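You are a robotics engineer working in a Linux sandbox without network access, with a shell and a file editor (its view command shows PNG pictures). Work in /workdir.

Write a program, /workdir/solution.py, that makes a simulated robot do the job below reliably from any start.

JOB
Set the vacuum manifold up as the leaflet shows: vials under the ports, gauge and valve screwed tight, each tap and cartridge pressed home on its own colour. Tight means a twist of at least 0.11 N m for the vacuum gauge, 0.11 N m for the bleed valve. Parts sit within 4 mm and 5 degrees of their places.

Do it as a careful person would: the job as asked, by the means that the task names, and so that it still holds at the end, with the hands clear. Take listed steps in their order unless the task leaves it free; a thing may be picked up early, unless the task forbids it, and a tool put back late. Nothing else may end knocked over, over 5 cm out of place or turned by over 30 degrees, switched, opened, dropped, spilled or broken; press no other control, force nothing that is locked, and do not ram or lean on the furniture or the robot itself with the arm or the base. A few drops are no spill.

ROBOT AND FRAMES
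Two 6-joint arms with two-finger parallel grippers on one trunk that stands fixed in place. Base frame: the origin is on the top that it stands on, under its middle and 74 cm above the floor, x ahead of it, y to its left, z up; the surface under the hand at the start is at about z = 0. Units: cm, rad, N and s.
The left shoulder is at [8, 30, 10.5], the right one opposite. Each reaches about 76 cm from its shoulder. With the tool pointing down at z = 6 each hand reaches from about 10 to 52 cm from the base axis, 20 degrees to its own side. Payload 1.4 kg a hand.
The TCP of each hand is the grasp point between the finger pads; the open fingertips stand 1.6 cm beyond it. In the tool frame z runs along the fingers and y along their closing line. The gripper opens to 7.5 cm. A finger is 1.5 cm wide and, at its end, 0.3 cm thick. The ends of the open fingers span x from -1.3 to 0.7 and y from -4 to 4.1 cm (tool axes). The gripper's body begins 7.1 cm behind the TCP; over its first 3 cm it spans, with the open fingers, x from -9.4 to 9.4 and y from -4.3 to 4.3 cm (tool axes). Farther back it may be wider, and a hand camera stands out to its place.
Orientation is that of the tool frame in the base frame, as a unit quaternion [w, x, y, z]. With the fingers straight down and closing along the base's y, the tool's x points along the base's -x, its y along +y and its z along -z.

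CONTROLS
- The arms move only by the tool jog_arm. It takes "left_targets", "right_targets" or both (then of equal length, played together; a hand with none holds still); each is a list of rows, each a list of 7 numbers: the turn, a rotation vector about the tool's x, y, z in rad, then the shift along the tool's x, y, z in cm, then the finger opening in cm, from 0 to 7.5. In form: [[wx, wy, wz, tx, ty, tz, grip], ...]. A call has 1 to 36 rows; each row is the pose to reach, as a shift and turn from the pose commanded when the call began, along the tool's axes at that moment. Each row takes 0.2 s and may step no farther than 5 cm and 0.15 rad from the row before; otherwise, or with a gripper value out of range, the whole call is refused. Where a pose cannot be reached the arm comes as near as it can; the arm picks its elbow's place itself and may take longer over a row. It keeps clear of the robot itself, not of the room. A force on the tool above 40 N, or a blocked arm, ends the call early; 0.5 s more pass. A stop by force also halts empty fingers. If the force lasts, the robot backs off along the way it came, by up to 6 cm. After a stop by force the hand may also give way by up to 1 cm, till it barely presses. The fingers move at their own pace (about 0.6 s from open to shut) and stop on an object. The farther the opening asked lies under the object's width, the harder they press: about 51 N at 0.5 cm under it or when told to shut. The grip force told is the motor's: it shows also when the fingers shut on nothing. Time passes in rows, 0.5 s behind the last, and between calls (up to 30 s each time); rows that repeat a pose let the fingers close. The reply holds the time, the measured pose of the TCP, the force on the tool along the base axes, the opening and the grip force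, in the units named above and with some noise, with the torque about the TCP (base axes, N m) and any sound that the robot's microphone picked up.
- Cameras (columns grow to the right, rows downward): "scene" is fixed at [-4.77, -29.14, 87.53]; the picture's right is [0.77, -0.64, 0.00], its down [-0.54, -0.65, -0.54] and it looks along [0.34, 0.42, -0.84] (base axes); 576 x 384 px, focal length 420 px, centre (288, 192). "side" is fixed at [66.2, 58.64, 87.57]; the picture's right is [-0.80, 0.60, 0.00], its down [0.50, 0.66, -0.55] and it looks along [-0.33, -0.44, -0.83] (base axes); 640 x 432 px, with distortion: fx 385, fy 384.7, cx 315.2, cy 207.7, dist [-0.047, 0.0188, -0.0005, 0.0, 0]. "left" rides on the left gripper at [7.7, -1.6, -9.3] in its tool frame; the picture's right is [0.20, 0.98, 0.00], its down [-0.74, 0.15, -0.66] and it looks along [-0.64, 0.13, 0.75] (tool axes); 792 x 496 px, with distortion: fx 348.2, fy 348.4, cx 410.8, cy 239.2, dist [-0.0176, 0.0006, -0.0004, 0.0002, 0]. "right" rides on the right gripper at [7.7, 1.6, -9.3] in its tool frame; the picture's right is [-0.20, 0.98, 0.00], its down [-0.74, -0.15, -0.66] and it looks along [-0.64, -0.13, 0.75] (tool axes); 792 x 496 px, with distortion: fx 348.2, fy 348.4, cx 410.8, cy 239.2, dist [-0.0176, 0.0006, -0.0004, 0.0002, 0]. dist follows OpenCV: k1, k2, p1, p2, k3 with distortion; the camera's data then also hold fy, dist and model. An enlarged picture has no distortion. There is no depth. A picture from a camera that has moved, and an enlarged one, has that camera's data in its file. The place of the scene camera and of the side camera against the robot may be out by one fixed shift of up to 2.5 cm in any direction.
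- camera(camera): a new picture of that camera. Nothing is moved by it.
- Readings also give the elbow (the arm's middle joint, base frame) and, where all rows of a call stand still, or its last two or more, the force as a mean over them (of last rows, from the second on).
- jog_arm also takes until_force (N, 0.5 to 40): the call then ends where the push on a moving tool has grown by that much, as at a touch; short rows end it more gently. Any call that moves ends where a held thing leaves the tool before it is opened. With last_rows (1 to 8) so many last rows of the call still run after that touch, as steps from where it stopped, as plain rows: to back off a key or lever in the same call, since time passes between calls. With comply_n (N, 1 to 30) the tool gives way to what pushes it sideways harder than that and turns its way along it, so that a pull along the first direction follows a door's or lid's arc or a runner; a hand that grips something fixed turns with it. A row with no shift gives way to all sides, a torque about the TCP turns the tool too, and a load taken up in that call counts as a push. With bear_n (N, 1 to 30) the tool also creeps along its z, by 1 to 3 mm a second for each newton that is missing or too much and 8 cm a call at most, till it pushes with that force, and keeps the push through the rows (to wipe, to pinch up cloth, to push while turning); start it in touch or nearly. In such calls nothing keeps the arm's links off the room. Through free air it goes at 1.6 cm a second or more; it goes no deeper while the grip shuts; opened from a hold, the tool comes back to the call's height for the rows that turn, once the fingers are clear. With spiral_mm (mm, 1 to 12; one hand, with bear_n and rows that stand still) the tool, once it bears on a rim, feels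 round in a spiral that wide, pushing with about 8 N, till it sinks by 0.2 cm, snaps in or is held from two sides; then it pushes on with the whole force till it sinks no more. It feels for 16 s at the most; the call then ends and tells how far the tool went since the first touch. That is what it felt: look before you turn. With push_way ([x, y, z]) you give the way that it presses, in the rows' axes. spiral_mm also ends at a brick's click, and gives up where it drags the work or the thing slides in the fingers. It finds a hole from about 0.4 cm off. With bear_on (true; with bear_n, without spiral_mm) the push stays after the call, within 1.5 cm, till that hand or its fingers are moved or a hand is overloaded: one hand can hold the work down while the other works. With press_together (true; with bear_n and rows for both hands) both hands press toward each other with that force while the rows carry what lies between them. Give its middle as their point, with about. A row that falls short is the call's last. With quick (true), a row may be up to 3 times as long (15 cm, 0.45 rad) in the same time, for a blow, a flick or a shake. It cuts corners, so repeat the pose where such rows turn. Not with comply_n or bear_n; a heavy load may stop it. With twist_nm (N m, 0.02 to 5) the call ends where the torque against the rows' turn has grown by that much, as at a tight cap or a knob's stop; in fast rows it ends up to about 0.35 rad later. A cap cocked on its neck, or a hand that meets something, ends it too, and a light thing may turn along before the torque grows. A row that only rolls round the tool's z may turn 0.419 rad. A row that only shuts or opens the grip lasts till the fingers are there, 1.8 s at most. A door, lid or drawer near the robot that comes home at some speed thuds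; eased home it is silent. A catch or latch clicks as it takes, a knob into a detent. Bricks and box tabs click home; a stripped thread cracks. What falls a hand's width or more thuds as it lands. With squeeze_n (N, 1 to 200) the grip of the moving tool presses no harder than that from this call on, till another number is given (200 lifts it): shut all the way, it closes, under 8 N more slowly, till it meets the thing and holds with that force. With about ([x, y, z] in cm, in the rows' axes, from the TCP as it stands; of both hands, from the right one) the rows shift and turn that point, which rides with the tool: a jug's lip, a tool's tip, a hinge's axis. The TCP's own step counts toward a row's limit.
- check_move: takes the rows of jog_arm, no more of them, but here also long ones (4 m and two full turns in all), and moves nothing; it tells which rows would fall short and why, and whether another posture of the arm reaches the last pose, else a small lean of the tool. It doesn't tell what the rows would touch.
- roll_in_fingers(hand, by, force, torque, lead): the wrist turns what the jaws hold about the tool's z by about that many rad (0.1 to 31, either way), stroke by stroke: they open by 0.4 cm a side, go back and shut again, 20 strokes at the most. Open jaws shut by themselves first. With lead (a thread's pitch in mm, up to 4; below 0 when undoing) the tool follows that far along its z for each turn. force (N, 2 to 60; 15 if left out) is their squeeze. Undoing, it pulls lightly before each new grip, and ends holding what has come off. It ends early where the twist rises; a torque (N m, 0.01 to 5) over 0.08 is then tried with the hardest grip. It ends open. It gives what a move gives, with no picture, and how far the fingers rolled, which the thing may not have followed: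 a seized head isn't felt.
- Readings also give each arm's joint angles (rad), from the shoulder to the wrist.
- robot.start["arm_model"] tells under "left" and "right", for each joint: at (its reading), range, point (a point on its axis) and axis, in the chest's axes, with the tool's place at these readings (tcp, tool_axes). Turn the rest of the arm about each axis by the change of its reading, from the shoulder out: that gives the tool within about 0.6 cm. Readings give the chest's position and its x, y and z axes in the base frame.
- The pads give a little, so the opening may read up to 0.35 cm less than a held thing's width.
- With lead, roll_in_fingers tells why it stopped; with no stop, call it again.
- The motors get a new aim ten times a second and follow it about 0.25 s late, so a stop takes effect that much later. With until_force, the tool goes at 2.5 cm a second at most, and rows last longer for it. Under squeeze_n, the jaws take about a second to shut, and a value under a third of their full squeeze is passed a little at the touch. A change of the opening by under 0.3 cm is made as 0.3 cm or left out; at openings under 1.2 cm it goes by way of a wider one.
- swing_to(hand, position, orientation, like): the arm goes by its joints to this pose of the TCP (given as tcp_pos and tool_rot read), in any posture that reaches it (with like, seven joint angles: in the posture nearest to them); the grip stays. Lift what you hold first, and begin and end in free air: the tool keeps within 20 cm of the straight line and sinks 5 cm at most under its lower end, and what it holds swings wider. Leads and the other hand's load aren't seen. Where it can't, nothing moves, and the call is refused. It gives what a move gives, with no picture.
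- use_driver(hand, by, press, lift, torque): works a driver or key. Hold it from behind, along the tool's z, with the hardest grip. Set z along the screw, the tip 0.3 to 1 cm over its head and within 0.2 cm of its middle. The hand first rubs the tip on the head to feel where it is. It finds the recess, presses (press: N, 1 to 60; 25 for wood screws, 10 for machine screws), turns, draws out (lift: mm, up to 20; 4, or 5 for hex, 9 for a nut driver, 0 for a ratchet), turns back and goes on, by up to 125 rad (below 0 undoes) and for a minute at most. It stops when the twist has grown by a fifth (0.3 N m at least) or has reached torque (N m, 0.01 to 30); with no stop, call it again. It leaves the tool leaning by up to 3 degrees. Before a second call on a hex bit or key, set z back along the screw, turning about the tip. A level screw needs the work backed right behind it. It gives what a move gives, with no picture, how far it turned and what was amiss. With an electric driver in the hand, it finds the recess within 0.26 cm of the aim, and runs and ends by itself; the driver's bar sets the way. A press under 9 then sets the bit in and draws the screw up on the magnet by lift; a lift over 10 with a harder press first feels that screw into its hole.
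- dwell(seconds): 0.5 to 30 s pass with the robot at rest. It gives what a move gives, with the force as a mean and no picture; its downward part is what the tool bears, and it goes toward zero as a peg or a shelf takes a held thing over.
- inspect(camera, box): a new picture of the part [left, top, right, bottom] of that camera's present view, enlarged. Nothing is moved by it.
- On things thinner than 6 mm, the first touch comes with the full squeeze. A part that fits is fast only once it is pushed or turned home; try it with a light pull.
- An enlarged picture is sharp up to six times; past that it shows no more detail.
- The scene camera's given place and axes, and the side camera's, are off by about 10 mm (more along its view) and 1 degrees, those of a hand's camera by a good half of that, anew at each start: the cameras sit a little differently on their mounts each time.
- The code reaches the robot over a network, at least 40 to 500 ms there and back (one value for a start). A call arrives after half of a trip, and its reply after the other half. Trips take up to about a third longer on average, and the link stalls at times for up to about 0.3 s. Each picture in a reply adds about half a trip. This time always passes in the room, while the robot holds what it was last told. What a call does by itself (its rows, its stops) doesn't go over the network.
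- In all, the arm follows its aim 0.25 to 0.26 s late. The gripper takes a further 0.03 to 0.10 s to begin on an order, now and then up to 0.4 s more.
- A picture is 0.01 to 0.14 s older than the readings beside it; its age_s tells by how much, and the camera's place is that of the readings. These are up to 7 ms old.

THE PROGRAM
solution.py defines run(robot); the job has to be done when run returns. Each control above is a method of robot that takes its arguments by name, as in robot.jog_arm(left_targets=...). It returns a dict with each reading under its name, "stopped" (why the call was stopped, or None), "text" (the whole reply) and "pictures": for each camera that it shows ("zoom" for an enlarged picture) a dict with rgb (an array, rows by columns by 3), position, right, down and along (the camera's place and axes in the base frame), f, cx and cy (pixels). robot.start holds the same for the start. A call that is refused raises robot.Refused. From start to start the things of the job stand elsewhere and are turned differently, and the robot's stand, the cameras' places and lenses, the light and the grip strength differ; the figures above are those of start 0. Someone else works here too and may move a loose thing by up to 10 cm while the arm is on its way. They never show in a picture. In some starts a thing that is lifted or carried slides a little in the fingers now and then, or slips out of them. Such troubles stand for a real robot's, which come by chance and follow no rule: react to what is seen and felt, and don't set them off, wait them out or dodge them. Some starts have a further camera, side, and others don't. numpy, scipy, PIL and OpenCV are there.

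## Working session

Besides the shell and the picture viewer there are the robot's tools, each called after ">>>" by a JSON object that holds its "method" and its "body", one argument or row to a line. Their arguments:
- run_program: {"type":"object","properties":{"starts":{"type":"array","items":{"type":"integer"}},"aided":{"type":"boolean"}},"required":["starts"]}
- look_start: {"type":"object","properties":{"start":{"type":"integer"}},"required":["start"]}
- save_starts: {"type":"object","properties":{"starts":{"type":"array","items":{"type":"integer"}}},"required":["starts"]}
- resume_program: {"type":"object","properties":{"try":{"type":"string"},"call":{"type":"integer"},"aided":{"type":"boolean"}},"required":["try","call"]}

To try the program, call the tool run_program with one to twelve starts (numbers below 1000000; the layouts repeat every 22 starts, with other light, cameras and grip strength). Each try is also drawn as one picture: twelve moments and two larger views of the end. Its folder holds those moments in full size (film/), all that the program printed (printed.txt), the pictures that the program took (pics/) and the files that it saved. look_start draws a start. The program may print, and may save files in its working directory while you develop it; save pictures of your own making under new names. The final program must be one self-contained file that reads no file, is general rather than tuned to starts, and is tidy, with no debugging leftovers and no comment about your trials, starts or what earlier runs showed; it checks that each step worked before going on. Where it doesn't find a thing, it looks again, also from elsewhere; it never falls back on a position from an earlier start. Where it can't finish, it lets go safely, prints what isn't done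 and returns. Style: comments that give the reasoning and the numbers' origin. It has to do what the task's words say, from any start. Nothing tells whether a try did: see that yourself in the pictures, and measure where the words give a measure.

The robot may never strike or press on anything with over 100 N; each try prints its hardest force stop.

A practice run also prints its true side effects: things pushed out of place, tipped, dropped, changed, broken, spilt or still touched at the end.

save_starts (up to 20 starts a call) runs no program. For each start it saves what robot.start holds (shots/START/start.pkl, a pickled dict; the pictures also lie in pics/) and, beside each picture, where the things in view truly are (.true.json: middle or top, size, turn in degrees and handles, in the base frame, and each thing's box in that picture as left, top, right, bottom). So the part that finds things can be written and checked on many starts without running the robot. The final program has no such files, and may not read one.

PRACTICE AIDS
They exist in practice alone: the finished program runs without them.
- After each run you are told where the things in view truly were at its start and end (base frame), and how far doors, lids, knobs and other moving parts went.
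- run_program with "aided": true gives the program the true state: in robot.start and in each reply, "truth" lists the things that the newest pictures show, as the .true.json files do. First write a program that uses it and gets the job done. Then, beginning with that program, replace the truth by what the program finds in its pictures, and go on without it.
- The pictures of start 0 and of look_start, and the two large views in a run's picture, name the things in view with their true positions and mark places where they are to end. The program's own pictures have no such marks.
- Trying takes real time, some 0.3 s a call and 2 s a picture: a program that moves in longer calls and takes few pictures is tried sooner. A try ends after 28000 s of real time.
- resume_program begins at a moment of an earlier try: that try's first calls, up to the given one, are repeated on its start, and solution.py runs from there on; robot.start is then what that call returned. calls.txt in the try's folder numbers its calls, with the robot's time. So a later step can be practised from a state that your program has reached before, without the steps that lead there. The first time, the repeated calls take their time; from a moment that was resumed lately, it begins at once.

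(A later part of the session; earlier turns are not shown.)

```bash
cd /workdir/src; cat g_plan.py; cat e_world.py
```

```text
from f_arm import *  #dev


# ======================================================================================
# Ways through the air
# ======================================================================================

AIR, HEADROOM = 1.5, 9.5        # gap kept on the way; height kept, so that a vial that was moved is still cleared
RANDOM = np.random.default_rng(0)


def carried(arm):
    if arm.load is None:
        return None
    return np.c_[apply(inv(arm.load.grip), arm.load.balls[:, :3]), arm.load.balls[:, 3]]


def distances(side, Q):
    """Way (cm) of the hand's outer points from each posture to the next."""
    P = apply(forward(side, Q), [[0, 0, 4], [10, 0, -11], [-9, 0, -8]])
    return norm(np.diff(P, axis=0), axis=2).max(1)


def between(side, a, b, step=1.5):
    rough = a + np.outer(np.linspace(0, 1, 9), b - a)
    return a + np.outer(np.linspace(0, 1, int(8 * distances(side, rough).max() / step) + 2), b - a)


def freedom(world, arm, Q, opening):
    gap, low = world.room(arm, Q, opening, AIR, load=carried(arm))
    return np.stack([gap, np.minimum(low, HEADROOM)], 1)


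def route(world, arm, start, goal, opening):
    """Postures from start to goal that keep clear. Near its ends a way may be as tight as these are.
    Where the straight way is blocked, two random trees grow from the ends till they meet."""
    ends = freedom(world, arm, np.array([start, goal]), opening)
    at_ends = forward(arm.side, np.array([start, goal]))[:, :3, 3]
    size = np.array([1.5, 1.5, 1.2, 0.8, 0.8, 0.6])         # how much each joint moves the hand

    def advance(a, b, margin):
        """The way from a to b, and how many of its postures are clear."""
        Q = between(arm.side, a, b)
        tools = forward(arm.side, Q)
        away = norm(tools[:, None, :3, 3] - at_ends, axis=2)
        need = (ends - [0.05, 0.3] + np.maximum(away - 2, 0)[..., None] * [0.08, 0.25] * margin).min(1)
        clear = (freedom(world, arm, Q, opening) >= np.minimum(need, margin * np.array([AIR, HEADROOM])) - 0.01).all(1)
        again, reach = inverse(arm.side, tools)     # the robot is told poses, so each must give its posture back
        clear &= (np.abs(again - Q).max(1) < 0.01) & (reach > -0.03)
        return Q, np.argmin(np.r_[True, clear[1:], False])

    def linked(a, b, margin):
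        Q, count = advance(a, b, margin)
        return count == len(Q)

    if linked(start, goal, 1):
        return between(arm.side, start, goal)
    trees = [[[start]], [[goal]]]       # each node is kept as the whole way to it
    for n in range(500):
        margin = 1 if n < 120 else 0.5
        near, far = trees[n % 2], trees[1 - n % 2]
        # Most free ways have the arm raised.
        aim = start + RANDOM.uniform() * (goal - start) + RANDOM.normal([0, -0.4, -0.1, -0.1, 0, 0], 0.25 + n / 600)
        way = min(near, key=lambda way: norm((way[-1] - aim) * size)) if n % 3 else near[RANDOM.integers(len(near))]
        Q, count = advance(way[-1], np.clip(aim, Q_LOW + 0.05, Q_HIGH - 0.05), margin)
        if count < 3:
            continue
        near.append(way + [Q[min(count, 14) - 1]])
        back = min(far, key=lambda way: norm((way[-1] - near[-1][-1]) * size))
        if linked(near[-1][-1], back[-1], margin):
            stops = (near[-1] + back[::-1])[::1 - 2 * (n % 2)]
            way = [0]
            while way[-1] < len(stops) - 1:         # skip the stops that are not needed
                way.append(next((k for k in range(len(stops) - 1, way[-1] + 1, -1)
                                 if linked(stops[way[-1]], stops[k], margin)), way[-1] + 1))
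            return np.vstack([between(arm.side, stops[i], stops[j]) for i, j in zip(way, way[1:])])
    raise NoWay(f"no free way for the {arm.side} arm")


def column(world, arm, M, opening, way=EZ):
    """Postures from the tool pose M straight up (or along way), till the hand is in free air or can go no farther."""
    Q, reach = arm.model.solve(shift(np.outer(np.arange(0, 16, 0.7), way)) @ M)
    gap, low = freedom(world, arm, Q, opening).T
    worse = (reach < min(0.03, reach[0] - 0.001)) | (gap < min(gap[0] - 0.15, 0.3))
    done = (gap >= AIR) & (low >= HEADROOM)
    return Q[:min(np.argmax(np.r_[worse, True]), np.argmax(np.r_[done, True]) + 1)]


def paced(side, Q, speed):
    """The rows (0.2 s each) that run through Q at speed cm a row, with a soft start and end."""
    way = np.r_[0, np.cumsum(np.maximum(distances(side, Q), 22 * np.abs(np.diff(Q, axis=0)).max(1)))]
    marks = [0.0]
    while marks[-1] < way[-1]:
        marks.append(marks[-1] + min(speed, 0.7 + 0.6 * marks[-1], 0.5 + 0.35 * (way[-1] - marks[-1])))
    return np.stack([np.interp(marks[1:] or [0], way, q) for q in Q.T], 1)


def travel(world, arm, M, opening=None, way=EZ):
    """Rise, cross over and come down (against way) to the tool pose M. An empty hand sets its opening aloft."""
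    opening = opening if arm.load is None else None
    widest = max(arm.opening, opening or 0)
    up, down = column(world, arm, arm.tool, arm.opening), column(world, arm, M, opening or arm.opening, way)[::-1]
    across = route(world, arm, up[-1], down[0], widest)
    if opening is not None and abs(opening - arm.grip) > 0.25:
        if len(up) > 1:
            arm.follow(paced(arm.side, up, 3))
        up, arm.grip = up[-1:], float(opening)
    arm.follow(paced(arm.side, np.vstack([up, across, down]), 3.6))


def glide(world, arm, M, speed=2.0):
    """Go straight to a tool pose near by if that way is no tighter than its ends, else travel there."""
    Q = arm.line(M, 0.7)
    gap, low = freedom(world, arm, np.vstack([arm.q, Q]), arm.grip).T
    if gap.min() < min(gap[0], gap[-1], 0.6) - 0.1 or low.min() < min(low[0], low[-1]) - 0.3 or len(Q) > 30 \
            or np.abs(np.diff(np.vstack([arm.q, Q]), axis=0)).max() > 0.25:
        return travel(world, arm, M)
    arm.follow(paced(arm.side, np.vstack([arm.q, Q]), speed))


# ======================================================================================
# Grips. A grip is the tool's pose in the thing's frame. Round parts take it from any side.
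# ======================================================================================

# For each kind: the radius where it is held, heights for grips from the side and from the top, the squeeze (N).
# The deeper grips from the top are there because an upright hand reaches only 15 to 17 cm high.
HOLDS = {"tap": (0.56, [2.8, 3.05, 3.25], [2.9, 1.9], 45), "cartridge": (0.8, [2.8, 3.8, 4.8, 5.8], [], 45),
         "vial": (0.8, [4.0, 5.5, 6.8], [6.7, 5.9], 18), "valve": (1.32, [2.3, 2.7], [2.1, 1.0], 45),
         "gauge": (2.085, [2.4], [2.1, 1.0], 45), "rack": (None, [], [7.2, 5.9], 50), "cover": (None, [], [4.5], 50),
         "tank": (None, [], [TANK_TOP - 0.9], 50)}
# Where else a part can be taken to get it out of a corner: waists (radius, height), and its length.
MAKESHIFTS = {"tap": ([(0.18, 0.05)], 3.58), "cartridge": ([(0.2, 0.05), (0.8, 1.7), (0.8, 6.4)], None),
              "vial": ([(0.8, 1.2), (0.8, 2.5)], None), "valve": ([(0.75, 0.75)], 3.17), "gauge": ([(0.75, 0.75)], 3.3)}
PAD_END = np.array([[0.74, 1.15], [0.6, TIP], [-0.3, TIP], [-0.54, 1.07], [-1.35, 0.1]])      # x, z


def leaning_grip(slant, flip, height, pad):
    """The tool leans by slant from the part's axis toward its x. pad: the pads' point (x, z) on that axis."""
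    sin, cos = np.sin(slant), np.cos(slant)
    return frame([-sin, 0, -cos], flip * np.array([-cos, 0, sin]), [0, 0, height]) @ shift(-pad[0], 0, -pad[1])


class Grips:
    """Some grips, each with its pose, the width between the jaws, its cost and how far it leans from the axis."""

    def __init__(self, rows, is_round):
        self.poses, self.widths, self.costs, self.slants = (np.array(v) for v in zip(*rows))
        self.turns = turn(EZ, np.arange(24 if is_round else 1) * PI / 12)


def side_grip(slant, flip, height, past):
    """A grip from the side in which the fingers reach past the part's axis by just so much."""
    inward, pad = np.array([flip * np.cos(slant), np.sin(slant)]), np.array([0.1, 0.9])
    return leaning_grip(slant, flip, height, pad + ((PAD_END @ inward).max() - past - pad @ inward) * inward)


def grips_for(kind):
    radius, sides, tops, _ = HOLDS[kind]
    rows = []
    for flip in (1, -1):
        if kind == "tank":      # by the middle of a wall
            rows += [(turn(EZ, k * PI / 2) @ shift(0, TANK_HALF[1 - k % 2] - TANK_WALL / 2, 0) @ leaning_grip(slant, flip, tops[0], (0, 0.3)),
                      TANK_WALL, slant, slant) for k in range(4) for slant in np.radians([0, 15, 30])]
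            continue
        if radius is None:
            half, y = (2.02, 1.28) if kind == "rack" else (2.48, 1.8)
            rows += [(flat(0, y, k * PI / 2) @ leaning_grip(slant, flip, h, (0, 0.3)),
                      2 * half + 0.25 if k % 2 else 1.1, slant + 1.5 * (k % 2), slant)
                     for k in range(4) for slant in np.radians([0, 10, 20, 30, 40]) for h in tops]
            # Flat grips, high on the handle, reach a plate that someone has pushed far off.
            rows += [(flat(0, y, k * PI / 2) @ leaning_grip(slant, flip, tops[0] + 0.6, (0, 0.6)),
                      2 * half + 0.25 if k % 2 else 1.1, 3 + slant, slant) for k in range(4) for slant in np.radians([48, 56, 64, 72])]
            continue
        for slant in np.radians([0, 10, 20, 30]):
            # A deep grip that leans meets the axis farther up the pads, at the part's top.
            rows += [(leaning_grip(slant, flip, tops[0], (0.1 - 0.35 * depth, 0.65 - depth)), 2 * radius, 0.2 * depth, slant)
                     for depth in tops[0] - np.array(tops)] if tops else []
        deepest = min(radius - 0.17, 1.0)       # the bench under a lying part stops the fingers
        for slant in np.radians([42, 48, 55, 61, 68, 78, 90, 105, 120, 135]):
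            end_on = kind == "tap" and slant < 1        # the hand's camera then looks along it, and tells little
            rows += [(side_grip(slant, flip, h, past), 2 * radius, 0.5 / past - 0.3 + 0.6 * end_on, slant)
                     for past in (deepest, deepest - 0.15 * (1 + (radius > 1))) for h in sides]
        waists, length = MAKESHIFTS[kind]
        rows += [(side_grip(slant, flip, h, past), 2 * r, 1.2 + 0.5 / past, slant)
                 for r, h in waists for slant in np.radians([60, 75, 90, 105, 120]) for past in (deepest, 0.3)]
        if length:      # from end to end
            rows += [(shift(0, 0, length / 2) @ turn(EX, PI / 2) @ side_grip(PI / 2, flip, 0, deepest), length, 2, PI / 2)]
        if kind in BOSSES:      # for one that stands on its head
            rows += [(leaning_grip(slant, flip, 2.2, (0.1, 0.75)), 2 * radius, 2, slant) for slant in np.radians([128, 135, 142])]
    return Grips(rows, radius is not None)


GRIPS = {kind: grips_for(kind) for kind in HOLDS}


def present_grip(thing):
    """The grip that a thing is held in, turned about its axis so that it compares with those of GRIPS."""
    M, is_round = thing.grip, HOLDS[thing.kind][0] is not None
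    M = turn(EZ, np.arctan2(M[0, 1], M[1, 1]) * is_round) @ M
    return Grips([(M, thing.width, 0, angle_between(M[:3, 2], -EZ))], is_round)


def bear_on_waist(thing, grips, width):
    """In which of these grips the shut jaws bear on nothing else, such as a flange or a lever."""
    balls = hand_balls("left", round(width, 1))
    return room_between(thing.shape.solids, apply(grips, balls[:, :3]), balls[:, 3], 0.1) > -0.1


class Options:
    """For each grip of a thing at M: the cost of its best side, the tool's pose and the opening for it, and the grip.

    The arm must reach there and lift higher. A hand that takes the thing has the thing in its way too.
    askew: let the open hand stand turned and shifted against a light part, which the jaws square up as they shut.
    """

    def __init__(self, world, arm, thing, M, taking, lift, wanted=True, extra=None, askew=False):
        held = thing.holder is arm and not taking
        grips = present_grip(thing) if held else GRIPS[thing.kind]
        count = len(grips.poses)
        self.cost, self.opening = np.full(count, np.inf), np.zeros(count)
        self.tool, self.grip = np.zeros((2, count, 4, 4))
        style, side = (k.ravel() for k in np.meshgrid(np.flatnonzero(np.ones(count) * wanted), np.arange(len(grips.turns))))
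        level = np.arctan2(M[2, 1], M[2, 0]) if len(grips.turns) > 1 else 0     # a lying part's side that is up
        local = turn(EZ, level) @ grips.turns[side] @ grips.poses[style]
        tools = M @ local
        lean = np.abs(tools[:, 2, 1])       # of the closing line: jaws that lean press a lying part aside
        keep = np.flatnonzero((tools[:, 2, 2] < (-0.6 if askew else 0.05)) & (lean < 0.45))
        draw = np.random.default_rng(0)     # the same tries each time, so that what was planned is found again
        keep = draw.choice(keep, 2500) if askew and len(keep) else keep
        style, local, tools, cost = style[keep], local[keep], tools[keep], 4 * lean[keep]
        if askew:
            yaw, aside, roll = draw.uniform(-0.55, 0.55, (3, len(keep)))
            about, roll = shift(tools[:, :3, 3]), 0.5 * roll * np.abs(local[:, 2, 1])       # a roll is for grips on the ends
            tools = shift(aside[:, None] * tools[:, :3, 1] * [1, 1, 0]) @ about @ turn(EZ, yaw) @ inv(about) @ tools @ turn(EX, roll)
            cost += 1 + 3 * np.abs(yaw) + 2 * np.abs(aside) + 4 * np.abs(roll)
        keep = inverse(arm.side, tools)[1] > -0.1
        style, local, tools, cost = style[keep], local[keep], tools[keep], cost[keep]
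        if not len(style):
            return
        Q, reach = arm.model.solve(tools, 2)
        reach = np.minimum(reach, arm.model.solve(shift(0, 0, lift) @ tools, 1)[1] + 0.03)
        # A grip that is only planned had better leave some margin, as the real one will be a little off it.
        cost += np.where(reach > 0.03, 0.12 / np.clip(reach, 0.04, 0.4) + 5 * (reach < 0.07) * (not held), np.inf)
        cost += 12 * np.maximum(-SIDES[arm.side] * Q[:, 0] - 1.45, 0)      # swung in farther, the arm is caught behind the trunk
        cost += 0 if extra is None else extra(tools, Q)
        for hand, tried in thing.failed:        # what has gone wrong once is not tried in just the same way
            cost += 2 * (hand == arm.side) * (norm(to_twist(inv(tried) @ tools) * [8, 8, 8, 1, 1, 1], axis=1) < 2.5)
        width, gap, opening = grips.widths[style], np.full(len(style), -1.0), np.zeros(len(style))
        own = thing.shape.placed(M) if taking else []
        for w in np.unique(width):
            k = np.flatnonzero(np.isfinite(cost) & (width == w))
            balls = hand_balls(arm.side, round(w, 1))
            k = k[(apply(tools[k], balls[:, :3])[..., 2] - balls[:, 3]).min(1) > 0.05]
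            if taking and len(k):
                k = k[bear_on_waist(thing, local[k], w)]
            for spare in (0.25, 0.4, 0.6, 0.9, 1.4)[:4 + askew] if taking else (0.45,):
                if not len(k):
                    break
                outer, low = world.room(arm, Q[k], w + 2 * spare, 0.8, [thing, *world.arms.values()])
                balls = hand_balls(arm.side, round(w + 2 * spare, 1))
                inner = room_between(own, apply(tools[k], balls[:, :3]), balls[:, 3], 0.8)
                now = np.minimum(inner, outer)
                better = (now > gap[k]) & (low > 0.06)
                gap[k[better]], opening[k[better]] = now[better], w + 2 * spare
                k = k[(outer > inner) & (low > 0.06)]       # these may gain by a wider opening
        # If nothing else is left, a finger may graze something: the arm is soft, and a light part gives way.
        cost += np.where(gap > (-0.05 if held else -0.12 if askew else 0.06),
                         0.4 / (np.maximum(gap, 0) + 0.04) - 60 * np.minimum(gap, 0), np.inf)
        for k in np.argsort(-cost):
            n = style[k]
            self.cost[n], self.tool[n], self.opening[n], self.grip[n] = cost[k], tools[k], opening[k], local[k]
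from d_calib import *  #dev


# ======================================================================================
# The things on the bench, the hand as a cloud of balls, and the room between them
# ======================================================================================

class Thing:
    """Something on the bench. pose is None while it is not known where it is."""

    def __init__(self, name, shape, kind=None, colour=None):
        self.name, self.shape, self.kind, self.colour = name, shape, kind or name, colour
        self.holder = self.grip = None      # the arm that has it, and the tool's pose in the thing's frame
        self.width = 0.0                    # between the jaws that hold it
        self.misses = 0                     # tries to set it in, since it was taken up
        self.presses = self.snaps = 0       # tries to push it home, and the snaps that were heard in them
        self.cleared = 0                    # so many pops had been heard when it was last pushed with full force
        self.regrips = 0                    # times that it was put down on the way
        self.pose = self.mark = self.last_pose = None
        self.failed = []                    # hands and tool poses with which a try went wrong
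        self.score = 0.0                    # the share of its edges that showed when it was found

    @property
    def pose(self):
        return self._pose

    @pose.setter
    def pose(self, M):
        self._pose, self.solids = None, []
        if M is not None:
            self._pose = self.last_pose = trued(M)
            self.solids = self.shape.placed(self._pose)

    def balls(self):
        """Balls (x, y, z, radius) that fill its solids, or for a plate line its rim."""
        out = []
        for s in self.shape.solids:
            a, b, h = s.half
            if not s.is_round:
                r = min(h, 0.5)
                P = rectangle(span(max(a - r, 0)), span(max(b - r, 0)), r - h, int(a * 2) + 1, int(b * 2) + 1, corner=-0.2)
            elif h < 0.6 * a:
                r = max(h, 0.2)
                P = circle(0, 0, 0, max(a - r, 0), 10)
            else:
                r, P = a, line([0, 0, min(a / 2 - h, -0.01)], [0, 0, max(h - a / 2, 0.01)], int(2 * h / a))
            out.append(np.c_[apply(s.M, P[:, :3]), np.full(len(P), r)])
        return np.vstack(out)


# A finger's outline, measured in the hand's own pictures: z, its edge toward -x, and its thickness there.
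# The other edge is straight, at x = 0.74, and the pad is flat.
FINGER = np.array([[-6.7, -9.4, 2.4], [-5.5, -9.4, 2.4], [-3.7, -5.0, 1.6], [-1.5, -2.8, 0.7], [0.1, -1.35, 0.42],
                   [1.07, -0.54, 0.27], [TIP, -0.3, 0.25]])
FINGER_BACK = 0.74


def finger_balls():
    """One finger, with its pad in the plane y = 0."""
    out, z = [], TIP - 0.125
    while z > -6:
        edge, thick = (np.interp(z, FINGER[:, 0], FINGER[:, k]) for k in (1, 2))
        r = thick / 2
        count = 2 + int((FINGER_BACK - edge - thick) / max(thick, 0.4))
        out += [(x, r, z, r) for x in np.linspace(edge + r, FINGER_BACK - r, count)]
        if r > 0.25:        # the balls round the edges off: put the edges back
            out += [(edge + 0.1, 0.1, z, 0.1), (FINGER_BACK - 0.1, thick - 0.1, z, 0.1), (FINGER_BACK - 0.1, 0.1, z, 0.1)]
        z -= 0.3 + 0.3 * thick
    return np.array(out)


FINGER_BALLS = finger_balls()


@functools.lru_cache(maxsize=64)
def hand_balls(side, opening):
    """Fingers, rail, motor and camera. What is far from the fingertips is made fatter, as it errs more."""
    y = -2.0 * SIDES[side]
    rail = [(x, v, -7.9, 1.5) for x in np.linspace(-8.5, -0.3, 6) for v in np.linspace(-3.2, 3.2, 5)]
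    motor = [(-4.4, 0, z, 3.6) for z in (-11.5, -14, -16.6)] + [(-8.3, v, -10, 1.8) for v in (-1.5, 1.5)]
    camera = [(x, y + v, z, 1.6) for x, z in ((8.6, -10.5), (9.7, -11.5), (8.6, -12.2)) for v in (-1.1, 1.1)]
    stalk = [(x, y * x / 9, -12, 2.0) for x in (0.5, 3, 5.5)]
    fingers = [(FINGER_BALLS + [0, opening / 2, 0, 0]) * [1, s, 1, 1] for s in (-1, 1)]
    balls = np.vstack([*fingers, rail, motor, camera, stalk])
    balls[:, 3] += 0.03 * np.maximum(-1.5 - balls[:, 2], 0)
    return balls


@functools.lru_cache(maxsize=64)
def hand_solids(opening):
    """What of the hand hides things from a camera."""
    out = [box((-9.6, 0.8), span(4), (-9, -6.7)), cone(-20, -9, 3.2, x=-4.4)]
    for z0, z1 in ((0.5, TIP), (-0.3, 0.5), (-1.5, -0.3), (-2.6, -1.5), (-3.8, -2.6), (-6.7, -3.8)):
        edge, thick = (np.interp(z0, FINGER[:, 0], FINGER[:, k]) for k in (1, 2))
        out += [box((edge, FINGER_BACK), span(thick / 2, s * (opening + thick) / 2), (z0, z1)) for s in (-1, 1)]
    return out


def room_between(solids, P, radii, cap):
    """The least gap, up to cap, between the solids and each set of balls (P: sets x balls x 3)."""
    least = np.full(P.shape[:2], float(cap)).ravel()
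    points, reach = P.reshape(-1, 3), np.tile(radii, len(P))
    low, high = (points - reach[:, None] - cap).T.copy(), (points + reach[:, None] + cap).T.copy()
    first, last = low.min(1, initial=np.inf), high.max(1, initial=-np.inf)
    for s in solids:
        a, b = s.centre - s.extent, s.centre + s.extent
        if (a < last).all() and (b > first).all():
            near = np.flatnonzero((low[2] < b[2]) & (low[1] < b[1]) & (high[1] > a[1]))
            near = near[(low[0, near] < b[0]) & (high[0, near] > a[0]) & (high[2, near] > a[2])]
            if len(near):
                least[near] = np.minimum(least[near], s.gap(points[near]) - reach[near])
    return least.reshape(P.shape[:2]).min(1)


LINK_RADIUS = 4.6
# Round the upper arm, the forearm and the wrist. The forearm is felt to lean on things that are 7 cm from its axis.
LINK_BALLS = np.r_[np.full(4, 5.5), np.full(6, 7.2), 5.4]


def furniture():
    """The arms' feet and plates, and the scene camera's stand, as the side camera shows them."""
    out = [cone(0, 7, 6.5), cone(7, 90, 5.5), rod(np.array([0, 0, 5.0]), np.array([-6, -6, 60]), 5)]
    for s in SIDES.values():
        out += [box((1, 10.8), span(10.5, 30 * s), (0, 1)), cone(0, 14, 5.2, x=6, y=30 * s)]
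    return out


class World:
    def __init__(self):
        self.things, self.arms, self.fixed = {}, {}, furniture()

    def add(self, thing):
        self.things[thing.name] = thing
        return thing

    def solids(self, but=()):
        return [s for t in self.things.values() if t not in but and t.holder is None for s in t.solids]

    def opaque(self, but=()):
        return [s for t in self.things.values() if t not in but and t.holder is None
                and t.kind not in ("tank", "vial", "unseen") for s in t.solids]

    def screens(self, picture, but=()):
        """All that can hide a thing in this picture."""
        return picture.robot + self.opaque(but)

    def room(self, arm, Q, opening, cap=1.0, but=(), load=None):
        """The least gap round the arm in each of the postures Q, and the height of the hand's lowest point.
        but: things that do not count; an arm among them counts as parked. load: balls that it carries (tool frame)."""
        F = arm.model.frames(Q)
        balls = hand_balls(arm.side, round(float(opening), 1))
        balls = balls if load is None else np.vstack([balls, load])
        P = apply(F[-1], balls[:, :3])
        shoulder, elbow, wrist, hand = (F[k][:, None, :3, 3] for k in (1, 2, 3, 4))
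        t = np.linspace(0, 1, 7)[:, None]
        links = np.concatenate([shoulder + t[3:] * (elbow - shoulder), elbow + t[1:] * (wrist - elbow), hand], 1)
        others = [s for other in self.arms.values() if other is not arm
                  for q in ([other.parked] if other in but else [other.q, *other.planned]) for s in other.berth(q)]
        solids = self.fixed + others + self.solids(but)
        gap = room_between(solids, np.concatenate([P, links], 1), np.r_[balls[:, 3], LINK_BALLS], cap)
        # The hand, and above all its camera, can also meet its own arm.
        big = (balls[:, 3] > 1) & (balls[:, 3] < 3)
        for a, b, size in ((shoulder, elbow, LINK_RADIUS), (elbow, wrist, LINK_RADIUS - 1)):
            along = np.clip(((P[:, big] - a) * (b - a)).sum(2) / ((b - a) ** 2).sum(2), 0, 1)
            own = norm(P[:, big] - a - along[..., None] * (b - a), axis=2) - balls[big, 3] - size
            gap = np.minimum(gap, np.where(own.min(1) < 0, own.min(1), cap))
        return gap, (P[..., 2] - balls[:, 3] - 0.2 * (balls[:, 3] > 1)).min(1)
```

```bash
cd /workdir/src; cat f_arm.py; cat ../dev/t9.py
```

```text
from e_world import *  #dev


# ======================================================================================
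# Moving a soft arm with friction to a fraction of a millimetre
# ======================================================================================

# Measured on the arms, joint by joint.
STIFFNESS = np.array([80, 80, 80, 10, 10, 10.0])                        # N m for each rad that a joint lags
PLAY = np.array([0.0039, 0.001, 0.0004, 0.0012, 0.0015, 0.0021])        # rad by which a link trails its motor
# A motor trails its aim (rad) by its friction, by an offset, and by a sag that grows with the lever of the weight.
LAG = np.array([[0.0063, 0, 0], [0.0106, -0.006, 0.017], [0.0135, -0.005, 0.005], [0.013, -0.001, -0.002],
                [0.015, 0, 0], [0.014, 0, 0]])
FLEX = 0.085            # under a load, a link gives way against its motor by this share of the motor's lag
MOST_WIND = np.array([0.2, 0.2, 0.2, 0.5, 0.5, 0.5])                    # rad of lag, beyond which the arm counts as blocked
WEIGHTS = {"cover": 3.4, "rack": 1.5, "gauge": 0.8, "valve": 0.8}       # N, by the sag that they cause
SCATTER = 0.0035        # rad. Joints stick and slip, so any move ends about this far off, and no smaller one can be made.


class Trouble(Exception):
    """A step did not go as planned. The job looks again and tries anew."""


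class NoWay(Trouble):
    """A move that cannot be made. Nothing has moved."""


class Stopped(Trouble):
    """The robot has ended a move early."""


class Sounds:
    """How often a push fit was heard to take, and where the moving hand was each time that one came out."""

    def __init__(self):
        self.snaps, self.pops = 0, []


class Arm:
    """q: the joints' angles less their play. aim: the joints of the pose that was last commanded."""

    def __init__(self, robot, model, sounds):
        self.robot, self.model, self.side, self.sounds = robot, model, model.side, sounds
        self.lag, self.lag_doubt = LAG.copy(), np.tile(np.diag([0.002, 0.006, 0.009]) ** 2, (6, 1, 1))
        self.way = np.zeros(6)
        self.q = self.read = self.aim = joints_of(self.side, robot.start[self.side + "_joint angles"])
        self.grip, self.adrift, self.load = 7.5, True, None
        self.mate = None                    # the other arm
        self.planned = []                   # postures that the other arm is to keep clear of
        self.parked = np.array([1.25 * (self.side == "left"), -0.45, 1.4, 1.2, 0, 0])
        self.take(robot.start)

    def take(self, reply):
        read = joints_of(self.side, reply[self.side + "_joint angles"])
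        pull, friction, moved = self.aim - self.sag(read) - read, self.lag[:, 0], read - self.read
        self.way = np.where((np.abs(pull) > 0.6 * friction) & (np.abs(moved) > 2 * PLAY), np.sign(pull),
                            np.clip(self.way + moved / PLAY, -1, 1))
        strain = pull - np.clip(pull, -friction, friction) + self.bearing(read)
        self.read, self.q = read, read - PLAY * self.way - FLEX * strain
        self.opening = reply[self.side + "_opening"]
        self.force, self.torque = (np.array(reply[self.side + name]) for name in ("_wrist_force", "_torque"))

    def note(self, reply):
        """Take in the reply to a move. A stop sets the commanded pose of both arms to the measured one."""
        for arm in (self, self.mate):
            if reply["stopped"]:
                arm.aim, arm.adrift = joints_of(arm.side, reply[arm.side + "_joint angles"]), True
            arm.take(reply)
        heard = str(reply.get("heard"))
        self.sounds.snaps += heard.count("snap")
        self.sounds.pops += [self.tool[:3, 3]] * heard.count("pop")

    @property
    def tool(self):
        return self.model.tool(self.q)

    def lag_terms(self, q, way):
        return np.c_[way, np.ones(6), np.r_[0, self.model.weight(q), 0, 0]]

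    def wind(self, q, point):
        """By how much each joint has to be wound up for each newton that a point on the tool presses down with."""
        return -jacobian(self.side, q, point)[..., 5, :] / 100 / STIFFNESS

    def strength(self, q, point):
        """How hard that point can press (N)."""
        wind = self.wind(q, point)
        room = np.minimum(np.where(wind > 0, Q_HIGH - q, q - Q_LOW) - 0.02, MOST_WIND)
        return (np.maximum(room, 0.02) / (np.abs(wind) + 1e-6)).min(-1)

    def is_cramped(self, Q):
        """Whether the robot would refuse these postures, as the hand's camera or motor comes near the arm's foot."""
        camera, motor = np.moveaxis(apply(forward(self.side, Q), [[9, -2 * SIDES[self.side], -11], [-4.4, 0, -10]]), -2, 0)
        foot = cone(0, 12, 1e-3, x=6, y=30 * SIDES[self.side])
        return (foot.gap(camera) < 9) | (foot.gap(motor) < 13.6)

    def bearing(self, q):
        """The wind that bears the load's weight."""
        weight = 0 if self.load is None else WEIGHTS.get(self.load.kind, 0)
        return -weight * self.wind(q, apply(inv(self.load.grip), 2.4 * EZ)) if weight else np.zeros(6)

    def sag(self, q):
        return (self.lag * self.lag_terms(q, np.zeros(6))).sum(1) + self.bearing(q)

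    def links(self, F, margins):
        out = []
        for k, radius in zip((1, 2, 3), LINK_RADIUS + np.array(margins)):
            out += [rod(F[k][:3, 3], F[k + 1][:3, 3], radius), cone(-radius, radius, radius).moved(F[k + 1])]
        return out

    def solids(self, q=None):
        """What of the arm hides things from a camera."""
        F = self.model.frames(self.q if q is None else q)
        hand = hand_solids(round(self.opening, 1)) + [box((0, 10.6), span(3.6), (-13, -9.7))]
        return self.links(F, [0, 0, 0]) + [s.moved(F[-1]) for s in hand]

    def berth(self, q):
        """What the other arm keeps out of. The robot itself refuses to bring a wrist within 5 cm of an upper arm."""
        F = self.model.frames(q)
        load = [] if self.load is None else self.load.shape.placed(F[-1] @ inv(self.load.grip))
        hand = box((-11.5, 13), span(8), (-17, TIP + 2)).moved(F[-1])
        return self.links(F, [4, 3, 2.5]) + [cone(-10, 8, 9).moved(F[0]), hand] + load

    def anchor(self, q=None):
        """Rows count from the commanded pose, which is not told after a stop. A swing sets it anew."""
        q = np.clip(self.read + self.sag(self.read) if q is None else q, Q_LOW + 0.004, Q_HIGH - 0.004)
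        M, self.aim, self.adrift = forward(self.side, q), q, False
        try:
            self.note(self.robot.swing_to(hand=self.side, position=M[:3, 3].tolist(), like=reading_of(self.side, q),
                                          orientation=np.roll(Rotation.from_matrix(M[:3, :3]).as_quat(), 1).tolist()))
        except self.robot.Refused:      # the stop has left the command at about the measured pose
            self.aim = self.read

    def jog(self, rows, aim, **options):
        """Send rows that end at the joint angles aim. Where they are cut short, the commanded pose is not known."""
        rows = np.c_[rows, np.full(len(rows), self.grip)].tolist()
        try:
            reply, self.aim = self.robot.jog_arm(**{self.side + "_targets": rows}, **options), aim
        except self.robot.Refused as refusal:
            raise NoWay(f"the robot refused: {refusal}")
        self.note(reply)
        short = re.search(r"short by ([\d.]+) cm and ([\d.]+) rad", reply["text"])
        self.adrift |= bool(short)
        if reply["stopped"] or short and (float(short[1]) > 0.3 or float(short[2]) > 0.04):
            self.aim = self.read
            raise Stopped(f"the {self.side} arm stopped: {reply['stopped'] or short[0]}")

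    def send(self, aims, **options):
        """Command these joint angles, one row each, with more rows between them where a step is too long."""
        aims = np.vstack([self.aim, np.clip(aims, Q_LOW + 0.004, Q_HIGH - 0.004)])
        while True:
            poses = forward(self.side, aims)
            steps = to_twist(inv(poses[:-1]) @ poses[1:])
            long = np.flatnonzero((norm(steps[:, :3], axis=1) > 0.135) | (norm(steps[:, 3:], axis=1) > 4.8))
            if not len(long):
                break
            aims = np.insert(aims, long + 1, (aims[long] + aims[long + 1]) / 2, 0)
        at = 0
        while at < len(aims) - 1:
            rows = to_twist(inv(poses[at]) @ poses[at:at + 37])
            fits = norm(np.diff(rows[:, :3], axis=0), axis=1) < 0.149      # far round, rotation vectors part faster
            rows = rows[1:1 + (len(fits) if fits.all() else fits.argmin())]
            at += len(rows)
            self.jog(rows, aims[at], **options)

    def follow(self, Q, free=True, **options):
        """Lead the joints through the angles Q, each by as much as it trails. free: nothing will be touched."""
        if self.adrift:
            self.anchor()
        lead = self.lag[:, 0] + PLAY
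        start = last = self.q
        way, aims = np.clip((self.aim - self.sag(start) - start) / lead, -1, 1), []
        for q in Q:
            way, last = np.clip(way + 2 * (q - last) / SCATTER, -1, 1), q
            aims.append(q + self.sag(q) + FLEX * self.bearing(q) + lead * way)
        self.send(aims, **options)
        if free and not self.adrift:        # a Kalman filter for each joint learns its lag from where it has come to rest
            travelled = np.abs(np.array(Q) - start).max(0)
            self.lag_doubt[:, 1, 1] += (0.002 + 0.01 * min(travelled.max(), 0.4)) ** 2
            lags = self.aim - self.read - self.bearing(self.read)
            for j, terms in enumerate(self.lag_terms(self.read, way)):
                # A lag that is far off the usual one means that the arm has touched something after all.
                if abs(way[j]) == 1 and travelled[j] > SCATTER and abs(lags[j] - LAG[j] @ terms) < 0.035:
                    shared = self.lag_doubt[j] @ terms
                    gain = shared / (terms @ shared + SCATTER ** 2)
                    self.lag[j] += gain * (lags[j] - self.lag[j] @ terms)
                    self.lag_doubt[j] -= np.outer(gain, shared)

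    def line(self, M, step=0.5):
        """Joint angles along the straight line from the tool's pose to M."""
        move = to_twist(inv(self.tool) @ M)
        count = int(max(norm(move[3:]) / step, norm(move[:3]) / (0.08 * step))) + 1
        Q, room = self.model.solve(self.tool @ from_twist(np.outer(np.arange(1, count + 1) / count, move)))
        if room[-1] < -0.03:
            raise NoWay(f"the {self.side} arm cannot reach there")
        return np.clip(Q, Q_LOW, Q_HIGH)

    def move(self, M, step=0.5, free=True):
        self.follow(self.line(M, step), free)

    def miss(self, M, point):
        """How far a point on the tool is from where it would be at the tool pose M."""
        return apply(self.tool, point) - apply(M, point)

    def settle(self, M, point, within, tries, height=0.3, free=True):
        """Bring a point on the tool to where it is at the tool pose M. height: how much that counts against sideways.
        Each joint that moves brings its scatter in, so only those are moved that do more good than that."""
        weights = np.array([4, 4, 4, 1, 1, height])
        for _ in range(tries):
            error = np.r_[to_twist(M @ inv(self.tool))[:3], -self.miss(M, point)] * weights
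            if norm(error) < within:
                break
            J, steps = jacobian(self.side, self.q, point) * weights[:, None], []
            for used in np.array(list(itertools.product((0, 1), repeat=6)))[1:]:
                step = np.linalg.solve((J * used).T @ (J * used) + np.eye(6), (J * used).T @ error)
                steps.append((norm(error - J @ step) ** 2 + norm(0.7 * SCATTER * J * used) ** 2, step))
            left, step = min(steps, key=lambda s: s[0])
            if left > norm(error) ** 2:
                break
            self.follow([np.clip(self.q + step, Q_LOW, Q_HIGH)] * 2, free)
            self.adrift |= free and norm(self.miss(M, point)) > 0.45      # the command cannot be where it is thought to be
        return self.miss(M, point)

    def push(self, forces, point, q=None):
        """Press straight down with a point of the tool that is in touch, in the posture q, with one force (N) after
        the other. Each joint is wound up by its own share of the torque, so no part of the push goes sideways."""
        if self.adrift:
            self.anchor()
        q, aims = self.q if q is None else q, [self.aim]
        for force in forces:
            wind = min(force, self.strength(q, point)) * self.wind(q, point)
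            aim = q + self.sag(q) + (1 + FLEX) * wind + np.clip(wind / 0.02, -1, 1) * self.lag[:, 0] / 2
            aims += list(np.linspace(aims[-1], aim, 3 + int(np.abs(aim - aims[-1]).max() / 0.06))[1:])
        self.send(aims[1:])

    def set_grip(self, opening, squeeze=None):
        self.grip = float(np.clip(opening, 0, 7.5))
        for _ in range(2):      # a stop halts the fingers too
            if self.adrift:
                self.anchor()
            with contextlib.suppress(Stopped):
                return self.jog(np.zeros((2, 6)), self.aim, **({} if squeeze is None else {"squeeze_n": squeeze}))
from harness import *
from m_job import *
import glob,time
def files(run): return sorted(glob.glob(f'../runs/{run}/s[0-9]*.pkl'),key=lambda f:int(f.split('/s')[-1][:-4]))
def case(run,name):
    S=restore(files(run)[-2]); S.make_places(); p=S.world.things[name]; p.pose=p.last_pose; p.failed=[]; return S,p
if __name__=='__main__':
  for run,name in (('018_start90','red cartridge'),('018_start80','blue tap'),('017_start76','purple cartridge')):
    S,p=case(run,name); print(run,middle_of(p),p.pose[:3,2])
    for arm in S.arms.values():
        n=20000; down=unit(RANDOM.normal(size=(n,3))*[1,1,0.7]+[0,0,-0.8]); down=down[down[:,2]<-0.25]; n=len(down)
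        B=p.balls[RANDOM.integers(len(p.balls),size=n)]; top=apply(p.pose,B[:,:3])+np.outer(B[:,3]+0.2,EZ)
        tools=frame(down,RANDOM.normal(size=(n,3)),top-TIP*down)
        k=inverse(arm.side,tools)[1]>0; tools=tools[k]
        if not len(tools): print(arm.side,'none'); continue
        Q,reach=arm.model.solve(tools,2); gap,low=S.world.room(arm,Q,0,1,[p,*S.arms.values()]); cr=arm.is_cramped(Q)
        ok=(reach>0.03)&(gap>0.1)&(low>0.1)
        print(arm.side,len(tools),'reach',(reach>0.03).sum(),'free',ok.sum(),'uncramped',(ok&~cr).sum(),'lean',np.degrees(np.arccos(-tools[ok][:,2,2])).round()[:12], 'heading',np.degrees(np.arctan2(tools[ok][:,1,2],tools[ok][:,0,2])).round()[:12])
```

```bash
cd /workdir/src; cat j_survey.py
```

```text
from i_find import *  #dev
from harness import log  #dev


# ======================================================================================
# The first look round: calibrate both arms and picture the whole bench
# ======================================================================================

def point_doubt(points, covariance):
    """The largest standard deviation (cm) of points of a thing whose pose has this covariance."""
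    J = np.concatenate([-skew(points), np.broadcast_to(np.eye(3), (len(points), 3, 3))], 2)
    return np.sqrt(np.einsum("nij,jk,nik->n", J, covariance, J).max() / 3)


class Scout:
    def __init__(self, robot):
        self.world, self.survey, self.sounds = World(), Survey(), Sounds()
        self.world.arms = self.arms = {side: Arm(robot, model, self.sounds) for side, model in self.survey.arms.items()}
        self.arms["left"].mate, self.arms["right"].mate = self.arms["right"], self.arms["left"]
        self.eyes = Eyes(robot, self.world, self.survey)
        self.pictures, self.sighted, self.calibrating = [], set(), True
        add = self.world.add
        self.holders, self.leaflet = add(Thing("holders", holders_shape())), add(Thing("leaflet", leaflet_shape()))
        self.rack, self.cover = add(Thing("rack", rack_shape())), add(Thing("cover", cover_shape()))
        self.walls, self.unseen = add(Thing("walls", walls_shape())), add(Thing("unseen", unseen_shape()))
        self.unseen.pose, self.tank = np.eye(4), add(Thing("tank", tank_shape()))
        self.vials = [add(Thing(f"vial {k + 1}", vial_shape(), "vial")) for k in range(5)]
        self.fittings = [add(Thing("gauge", gauge_shape())), add(Thing("valve", valve_shape()))]
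        self.taps, self.cartridges = ([add(Thing(f"{name} {kind}", shape(colour), kind, name)) for name, colour in COLOURS.items()]
                                      for kind, shape in (("tap", tap_shape), ("cartridge", cartridge_shape)))
        self.parts = self.vials + self.fittings + self.taps + self.cartridges

    def nearest(self, point):
        return self.arms["left" if point[1] > 0 else "right"]

    def park(self, arm):
        if np.abs(arm.q - arm.parked).max() > 0.1:
            self.go(arm, arm.parked, None)

    def reach(self, arm, M, opening=None):
        """Travel to a tool pose. The other arm makes way if it has to."""
        def gap():
            Q, things = arm.model.solve(M)[0][None], list(self.world.things.values())
            now, parked = (self.world.room(arm, Q, opening or arm.grip, 2, but)[0] for but in (things, things + [arm.mate]))
            return now if now < parked else 2

        if arm.mate.load is None and gap() < 2:
            self.park(arm.mate)
        for last in (False, True):
            try:
                if gap() < -0.5:
                    raise NoWay(f"the {arm.mate.side} arm is in the way")
                return travel(self.world, arm, M, opening)
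            except NoWay:
                if last or arm.mate.load is not None:
                    raise
                self.park(arm.mate)

    def go(self, arm, q, opening=7.5):
        """Take an arm to a posture, and tell whether it has got there."""
        try:
            travel(self.world, arm, arm.model.tool(q), opening)
        except Trouble:
            return False
        return True

    def forget_pictures(self):
        """Things move, so each search starts from new pictures; and each picture takes 5 MB while it is worked on."""
        self.pictures, self.sighted = [], set()
        channels.cache_clear()
        paints.cache_clear()

    def snap(self, arm):
        picture = self.eyes.take(arm)
        self.pictures.append(picture)
        if self.calibrating:
            if len(self.survey.finger_sightings[arm.side]) < 5:
                self.sight_fingers(picture)
            for thing in (self.holders, self.cover, self.rack):
                self.sight(thing, picture)
            self.solve()
        return picture

    def sight_fingers(self, picture):
        """The fingers in a picture tie the camera to the place where things are gripped."""
        shape, tool = fingers_shape(picture.opening), self.survey.arms[picture.side].tool(picture.q)
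        first = not self.survey.finger_sightings[picture.side]
        guesses = slide(shape, tool, picture, 1.5, keep=3) if first else [tool]
        result = max((fit(shape, M, [picture], spread(1, 0.7), narrowing(0.6 if first else 0.2, 0.06))
                      for M in guesses), key=lambda r: r.score)
        if result.score > 0.5:
            self.survey.add_fingers(picture, result)

    def sight(self, thing, picture):
        if (thing, picture) in self.sighted:
            return
        screens, result = self.world.screens(picture, [thing]), None
        if thing.mark is not None:
            outline = Outline(picture, thing.shape, thing.pose, screens)
            if len(outline.points) < 0.3 * outline.all or norm(thing.pose[:3, 3] - picture.pose[:3, 3]) > 55:
                return
            doubt = self.survey.doubt(picture.side, picture.q, thing.pose, thing.mark)
            reach = 0.25 + 2.5 * point_doubt(outline.points, doubt)
            if reach < 1.3:
                result = fit(thing.shape, thing.pose, [picture], 4 * doubt + spread(0.3, 0.1),
                             narrowing(reach, 0.12), lambda p: screens)
                # Once it lies on the right edges, the picture alone is to speak.
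                result = fit(thing.shape, result.pose, [picture], spread(3, 1), (0.15, 0.1), lambda p: screens)
        if result is None or result.score < 0.5:
            result = find_pattern(thing, picture, screens) if thing.kind in PATTERNS else None
        if result is None or (thing.mark is not None and norm(result.pose[:3, 3] - thing.pose[:3, 3]) > 9):
            return
        if thing.mark is None:
            if result.score < 0.6 or result.seen < 150:
                return
            thing.mark = Mark(result.pose)
        self.sighted.add((thing, picture))
        self.survey.add(picture, thing.mark, result)

    def solve(self):
        self.survey.solve(3)
        for thing in self.world.things.values():
            if thing.mark is not None:
                thing.pose = thing.mark.pose
        for picture in self.pictures:
            before = picture.pose
            self.survey.update(picture)
            picture.robot = [s.moved(picture.pose @ inv(before)) for s in picture.robot]
        if self.holders.pose is not None:
            self.walls.pose = self.holders.pose
            # An arm is parked folded and turned outward, the right one only as far as the wall lets it.
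            self.arms["right"].parked[0] = np.interp(self.walls.pose[1, 3], [-35, -27, -10], [-1, -0.6, 0])

    def find_holders(self):
        """The right hand starts beside them. Till they are found, it keeps to the room that it started in."""
        arm = self.arms["right"]
        beside = arm.tool[1, 3]
        self.walls.pose = flat(40, beside + 27)
        for each in self.arms.values():
            each.anchor(each.read - [0, 0.4, 0, 0.15, 0, 0])
        self.park(self.arms["left"])
        patch = np.array(list(itertools.product(np.linspace(-11, 11, 5), np.linspace(-13, 26, 7), [2])))
        for off in (24, 24, 10, 38, 24, 0):
            P = patch + [40, beside + off, 0]
            Q = self.eyes.viewpoints(arm, P.mean(0), (28, 40), (50, 90))
            worth = self.eyes.shown(arm.side, arm.model.camera(Q), P, arm.grip).mean(1) + RANDOM.uniform(0, 0.2, len(Q))
            if any(self.go(arm, q) for q in Q[np.argsort(-worth)[:4]]):
                self.snap(arm)
            if self.holders.mark is not None:
                return
        raise Trouble("the holder blocks were not found")

    def calibration_view(self, arm):
        """Go where a sighting of a known thing tells most about the arm's flaws."""
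        marked = [t for t in (self.holders, self.cover, self.rack) if t.mark is not None]
        Q = self.eyes.viewpoints(arm, [t.pose[:3, 3] + [0, 0, 3] for t in marked], (20, 42), (30, 90), 300)
        cameras, worth = arm.model.camera(Q), np.zeros(len(Q))
        for thing in marked:
            P = apply(thing.pose, thing.shape.edges[::12, :3])
            share = self.eyes.shown(arm.side, cameras, P, arm.grip).mean(1)
            far = norm(cameras[:, :3, 3] - thing.pose[:3, 3], axis=1)
            # A whole thing seen from 25 cm gives its pose to about 0.15 degrees and 0.04 cm.
            sharp = np.linalg.inv(spread(0.15, 0.04)) * (share ** 2 * (share > 0.55) * (25 / far) ** 3)[:, None, None]
            gain = np.linalg.slogdet(np.eye(6) + sharp @ self.survey.doubt(arm.side, Q, thing.pose, thing.mark))[1]
            worth = np.maximum(worth, gain) + 0.2 * np.minimum(worth, gain)
        for k in np.argsort(0.3 * np.abs(Q - arm.q).max(1) - worth)[:4]:
            if self.go(arm, Q[k]):
                return self.snap(arm)

    def bench_points(self):
        x, y = np.meshgrid(np.arange(9, 68, 2.5), np.arange(-34, 76, 2.5) + self.holders.pose[1, 3])
        P = np.c_[x.ravel(), y.ravel(), np.full(x.size, 0.8)]
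        local = apply(inv(self.holders.pose), P)
        solids = self.world.fixed + self.holders.solids
        return P[(np.min([s.gap(P) for s in solids], 0) > 0.5) & ~((local[:, 0] > 20) & (np.abs(local[:, 1] - 25) < 23))]

    def covering_view(self, arm, P, distance=(24, 45), elevation=(45, 90), but=()):
        """Take the picture that adds most to what the pictures so far show of the points P."""
        solids = [s for t in self.world.things.values() if t.kind not in ("unseen", "vial", "walls") and t not in but
                  for s in t.solids]

        def sights(side, cameras):
            rays = cameras[:, None, :3, 3] - P
            sharp = np.minimum(1.35 * distance[0] / norm(rays, axis=2), 1) ** 2 * np.minimum(unit(rays)[..., 2] / 0.6, 1)
            return self.eyes.shown(side, cameras, P, 7.5, solids) * sharp, unit(rays)

        had = [sights(p.side, p.pose[None]) for p in self.pictures]
        lack = np.exp(-1.2 * sum((w[0] for w, _ in had), np.zeros(len(P))))
        Q = self.eyes.viewpoints(arm, RANDOM.choice(P, 60, p=lack / lack.sum()), distance, elevation, 70)
        if not len(Q):
            return
        worth, rays = sights(arm.side, arm.model.camera(Q))
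        for w, known in had:        # a second look from the same side tells little
            worth = worth * (1 - 0.7 * w * ((rays * known).sum(2) > 0.93))
        worth = worth @ lack
        for k in np.argsort(-worth / (1 + 0.05 * np.abs(Q - arm.q).max(1)))[:4]:
            if self.go(arm, Q[k]):
                self.snap(arm)
                return

    def look_at(self, P, count, **options):
        arm = self.nearest(P.mean(0))
        if norm(arm.mate.tool[:2, 3] - P.mean(0)[:2]) < 35:
            self.park(arm.mate)
        for _ in range(count):
            self.covering_view(arm, P, **options)

    def views(self, but=()):
        return [View(p, self.world.screens(p, but)) for p in self.pictures]

    def find_big(self, thing, low, high, foot):
        thing.pose = None
        views = self.views()
        if thing is self.leaflet:       # it stands behind the holders
            guesses = [self.holders.pose @ flat(x, y, yaw) for x in (15.5, 19) for y in (22, 25, 28) for yaw in (-0.05, 0.05)]
        else:
            guesses = tank_guesses(views, low, high) if thing is self.tank else plate_guesses(thing, views, low, high, foot)
        if thing is self.tank and thing.last_pose is not None:
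            guesses.append(thing.last_pose)
        result = fit_big(thing, guesses, views, self.world)
        if result.score < 0.6 and thing.kind in ("rack", "cover") and not foot and norm(high - low) < 90:
            guesses = fallen_guesses(thing, views, (low + high) * [0.5, 0.5, 0] + 8 * EZ)
            fallen = fit_big(thing, guesses, views, self.world, False)
            result = fallen if fallen.score > result.score + 0.05 else result
        log("big", thing.name, round(result.score, 2), result.seen, result.pose is not None and (result.pose[:2, 3], round(np.degrees(yaw_of(result.pose)))))  #dev
        if result.score > 0.3:
            thing.pose, thing.score = result.pose, result.score

    def search(self, things, P, rounds=6, foot=0.0):
        """Find these things near the points P in the pictures so far, and take more pictures till they are sure."""
        low, high = np.r_[P.min(0)[:2] - 5, 0.6], np.r_[P.max(0)[:2] + 5, P[:, 2].max() + 6.3]
        big, parts = ([t for t in things if (t.kind in KINDS) == small] for small in (False, True))
        for thing in things:
            thing.pose = None
        for thing in big:
            for k in range(rounds):
                self.find_big(thing, low - 8, high + 8, foot)
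                if thing.pose is not None and (k or thing.score > 0.6):
                    break
                if thing.pose is None:
                    for side in SIDES:
                        self.look_over(P, side, 2)
                else:       # once it is roughly known, picture all its corners at once
                    corners = apply(thing.pose, np.vstack([apply(s.M, lattice(-s.half, s.half, 2 * s.half.min()).reshape(-1, 3))
                                                           for s in thing.shape.solids[:4 - 3 * (thing is self.leaflet)]]))
                    self.look_at(corners[::len(corners) // 60 + 1], 2, distance=(30, 45), elevation=(30, 70), but=[thing])
            if self.calibrating and thing in (self.rack, self.cover) and thing.pose is not None:
                thing.mark = Mark(thing.pose)
                for picture in self.pictures:
                    self.sight(thing, picture)
                self.solve()
        if self.tank.pose is not None and self.leaflet.pose is not None:
            self.unseen.pose = None
        for k in range(rounds):
            unsure = [t for t in parts if t.pose is None or (t.score < SURE and k < 2)]
            if not unsure:
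                break
            for thing in unsure:
                thing.pose = None
            hints = find_parts(self.world, self.views(), unsure, low, high)
            log("parts", [(t.name, None if t.pose is None else round(float(t.score), 2)) for t in unsure if t.score < SURE or t.pose is None], len(hints))  #dev
            missing = any(t.pose is None for t in parts)
            if k == rounds - 1 or (k and not missing):
                break
            hints.sort(key=lambda point: point[1])
            while hints:        # one picture serves all places near each other
                near = [point for point in hints if norm(point - hints[0]) < 16]
                hints = [point for point in hints if norm(point - hints[0]) >= 16]
                self.look_at(np.vstack([point + [[0, 0, 0.8], [0.7, 0, 0.3], [-0.7, 0, 0.3]] for point in near]), 2,
                             distance=(19, 28), but=[t for t in parts if t.score < SURE])
            for side in SIDES if missing and k else ():
                self.look_over(P, side, 2)

    def look_over(self, P, side, count):
        own = P[P[:, 1] * SIDES[side] > -3]
        if len(own):
            self.look_at(own, count)

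    def look_round(self):
        self.find_holders()
        P = self.bench_points()
        for side in ("right", "left"):
            arm = self.arms[side]
            for _ in range(4):
                self.calibration_view(arm)
            self.look_over(P, side, 2 + (P[:, 1] * SIDES[side] > -3).sum() // 150)
            for _ in range(5):
                self.calibration_view(arm)
            if side == "right":
                self.park(arm)
        for picture in self.pictures:
            for thing in (self.holders, self.cover):
                self.sight(thing, picture)
        self.solve()
        self.search([self.leaflet, self.tank, self.rack] + [self.cover] * (self.cover.pose is None) + self.parts, P)
        self.calibrating = False
        for thing in (self.leaflet, self.tank):
            if thing.pose is None:
                raise Trouble(f"the {thing.name} was not found")
```

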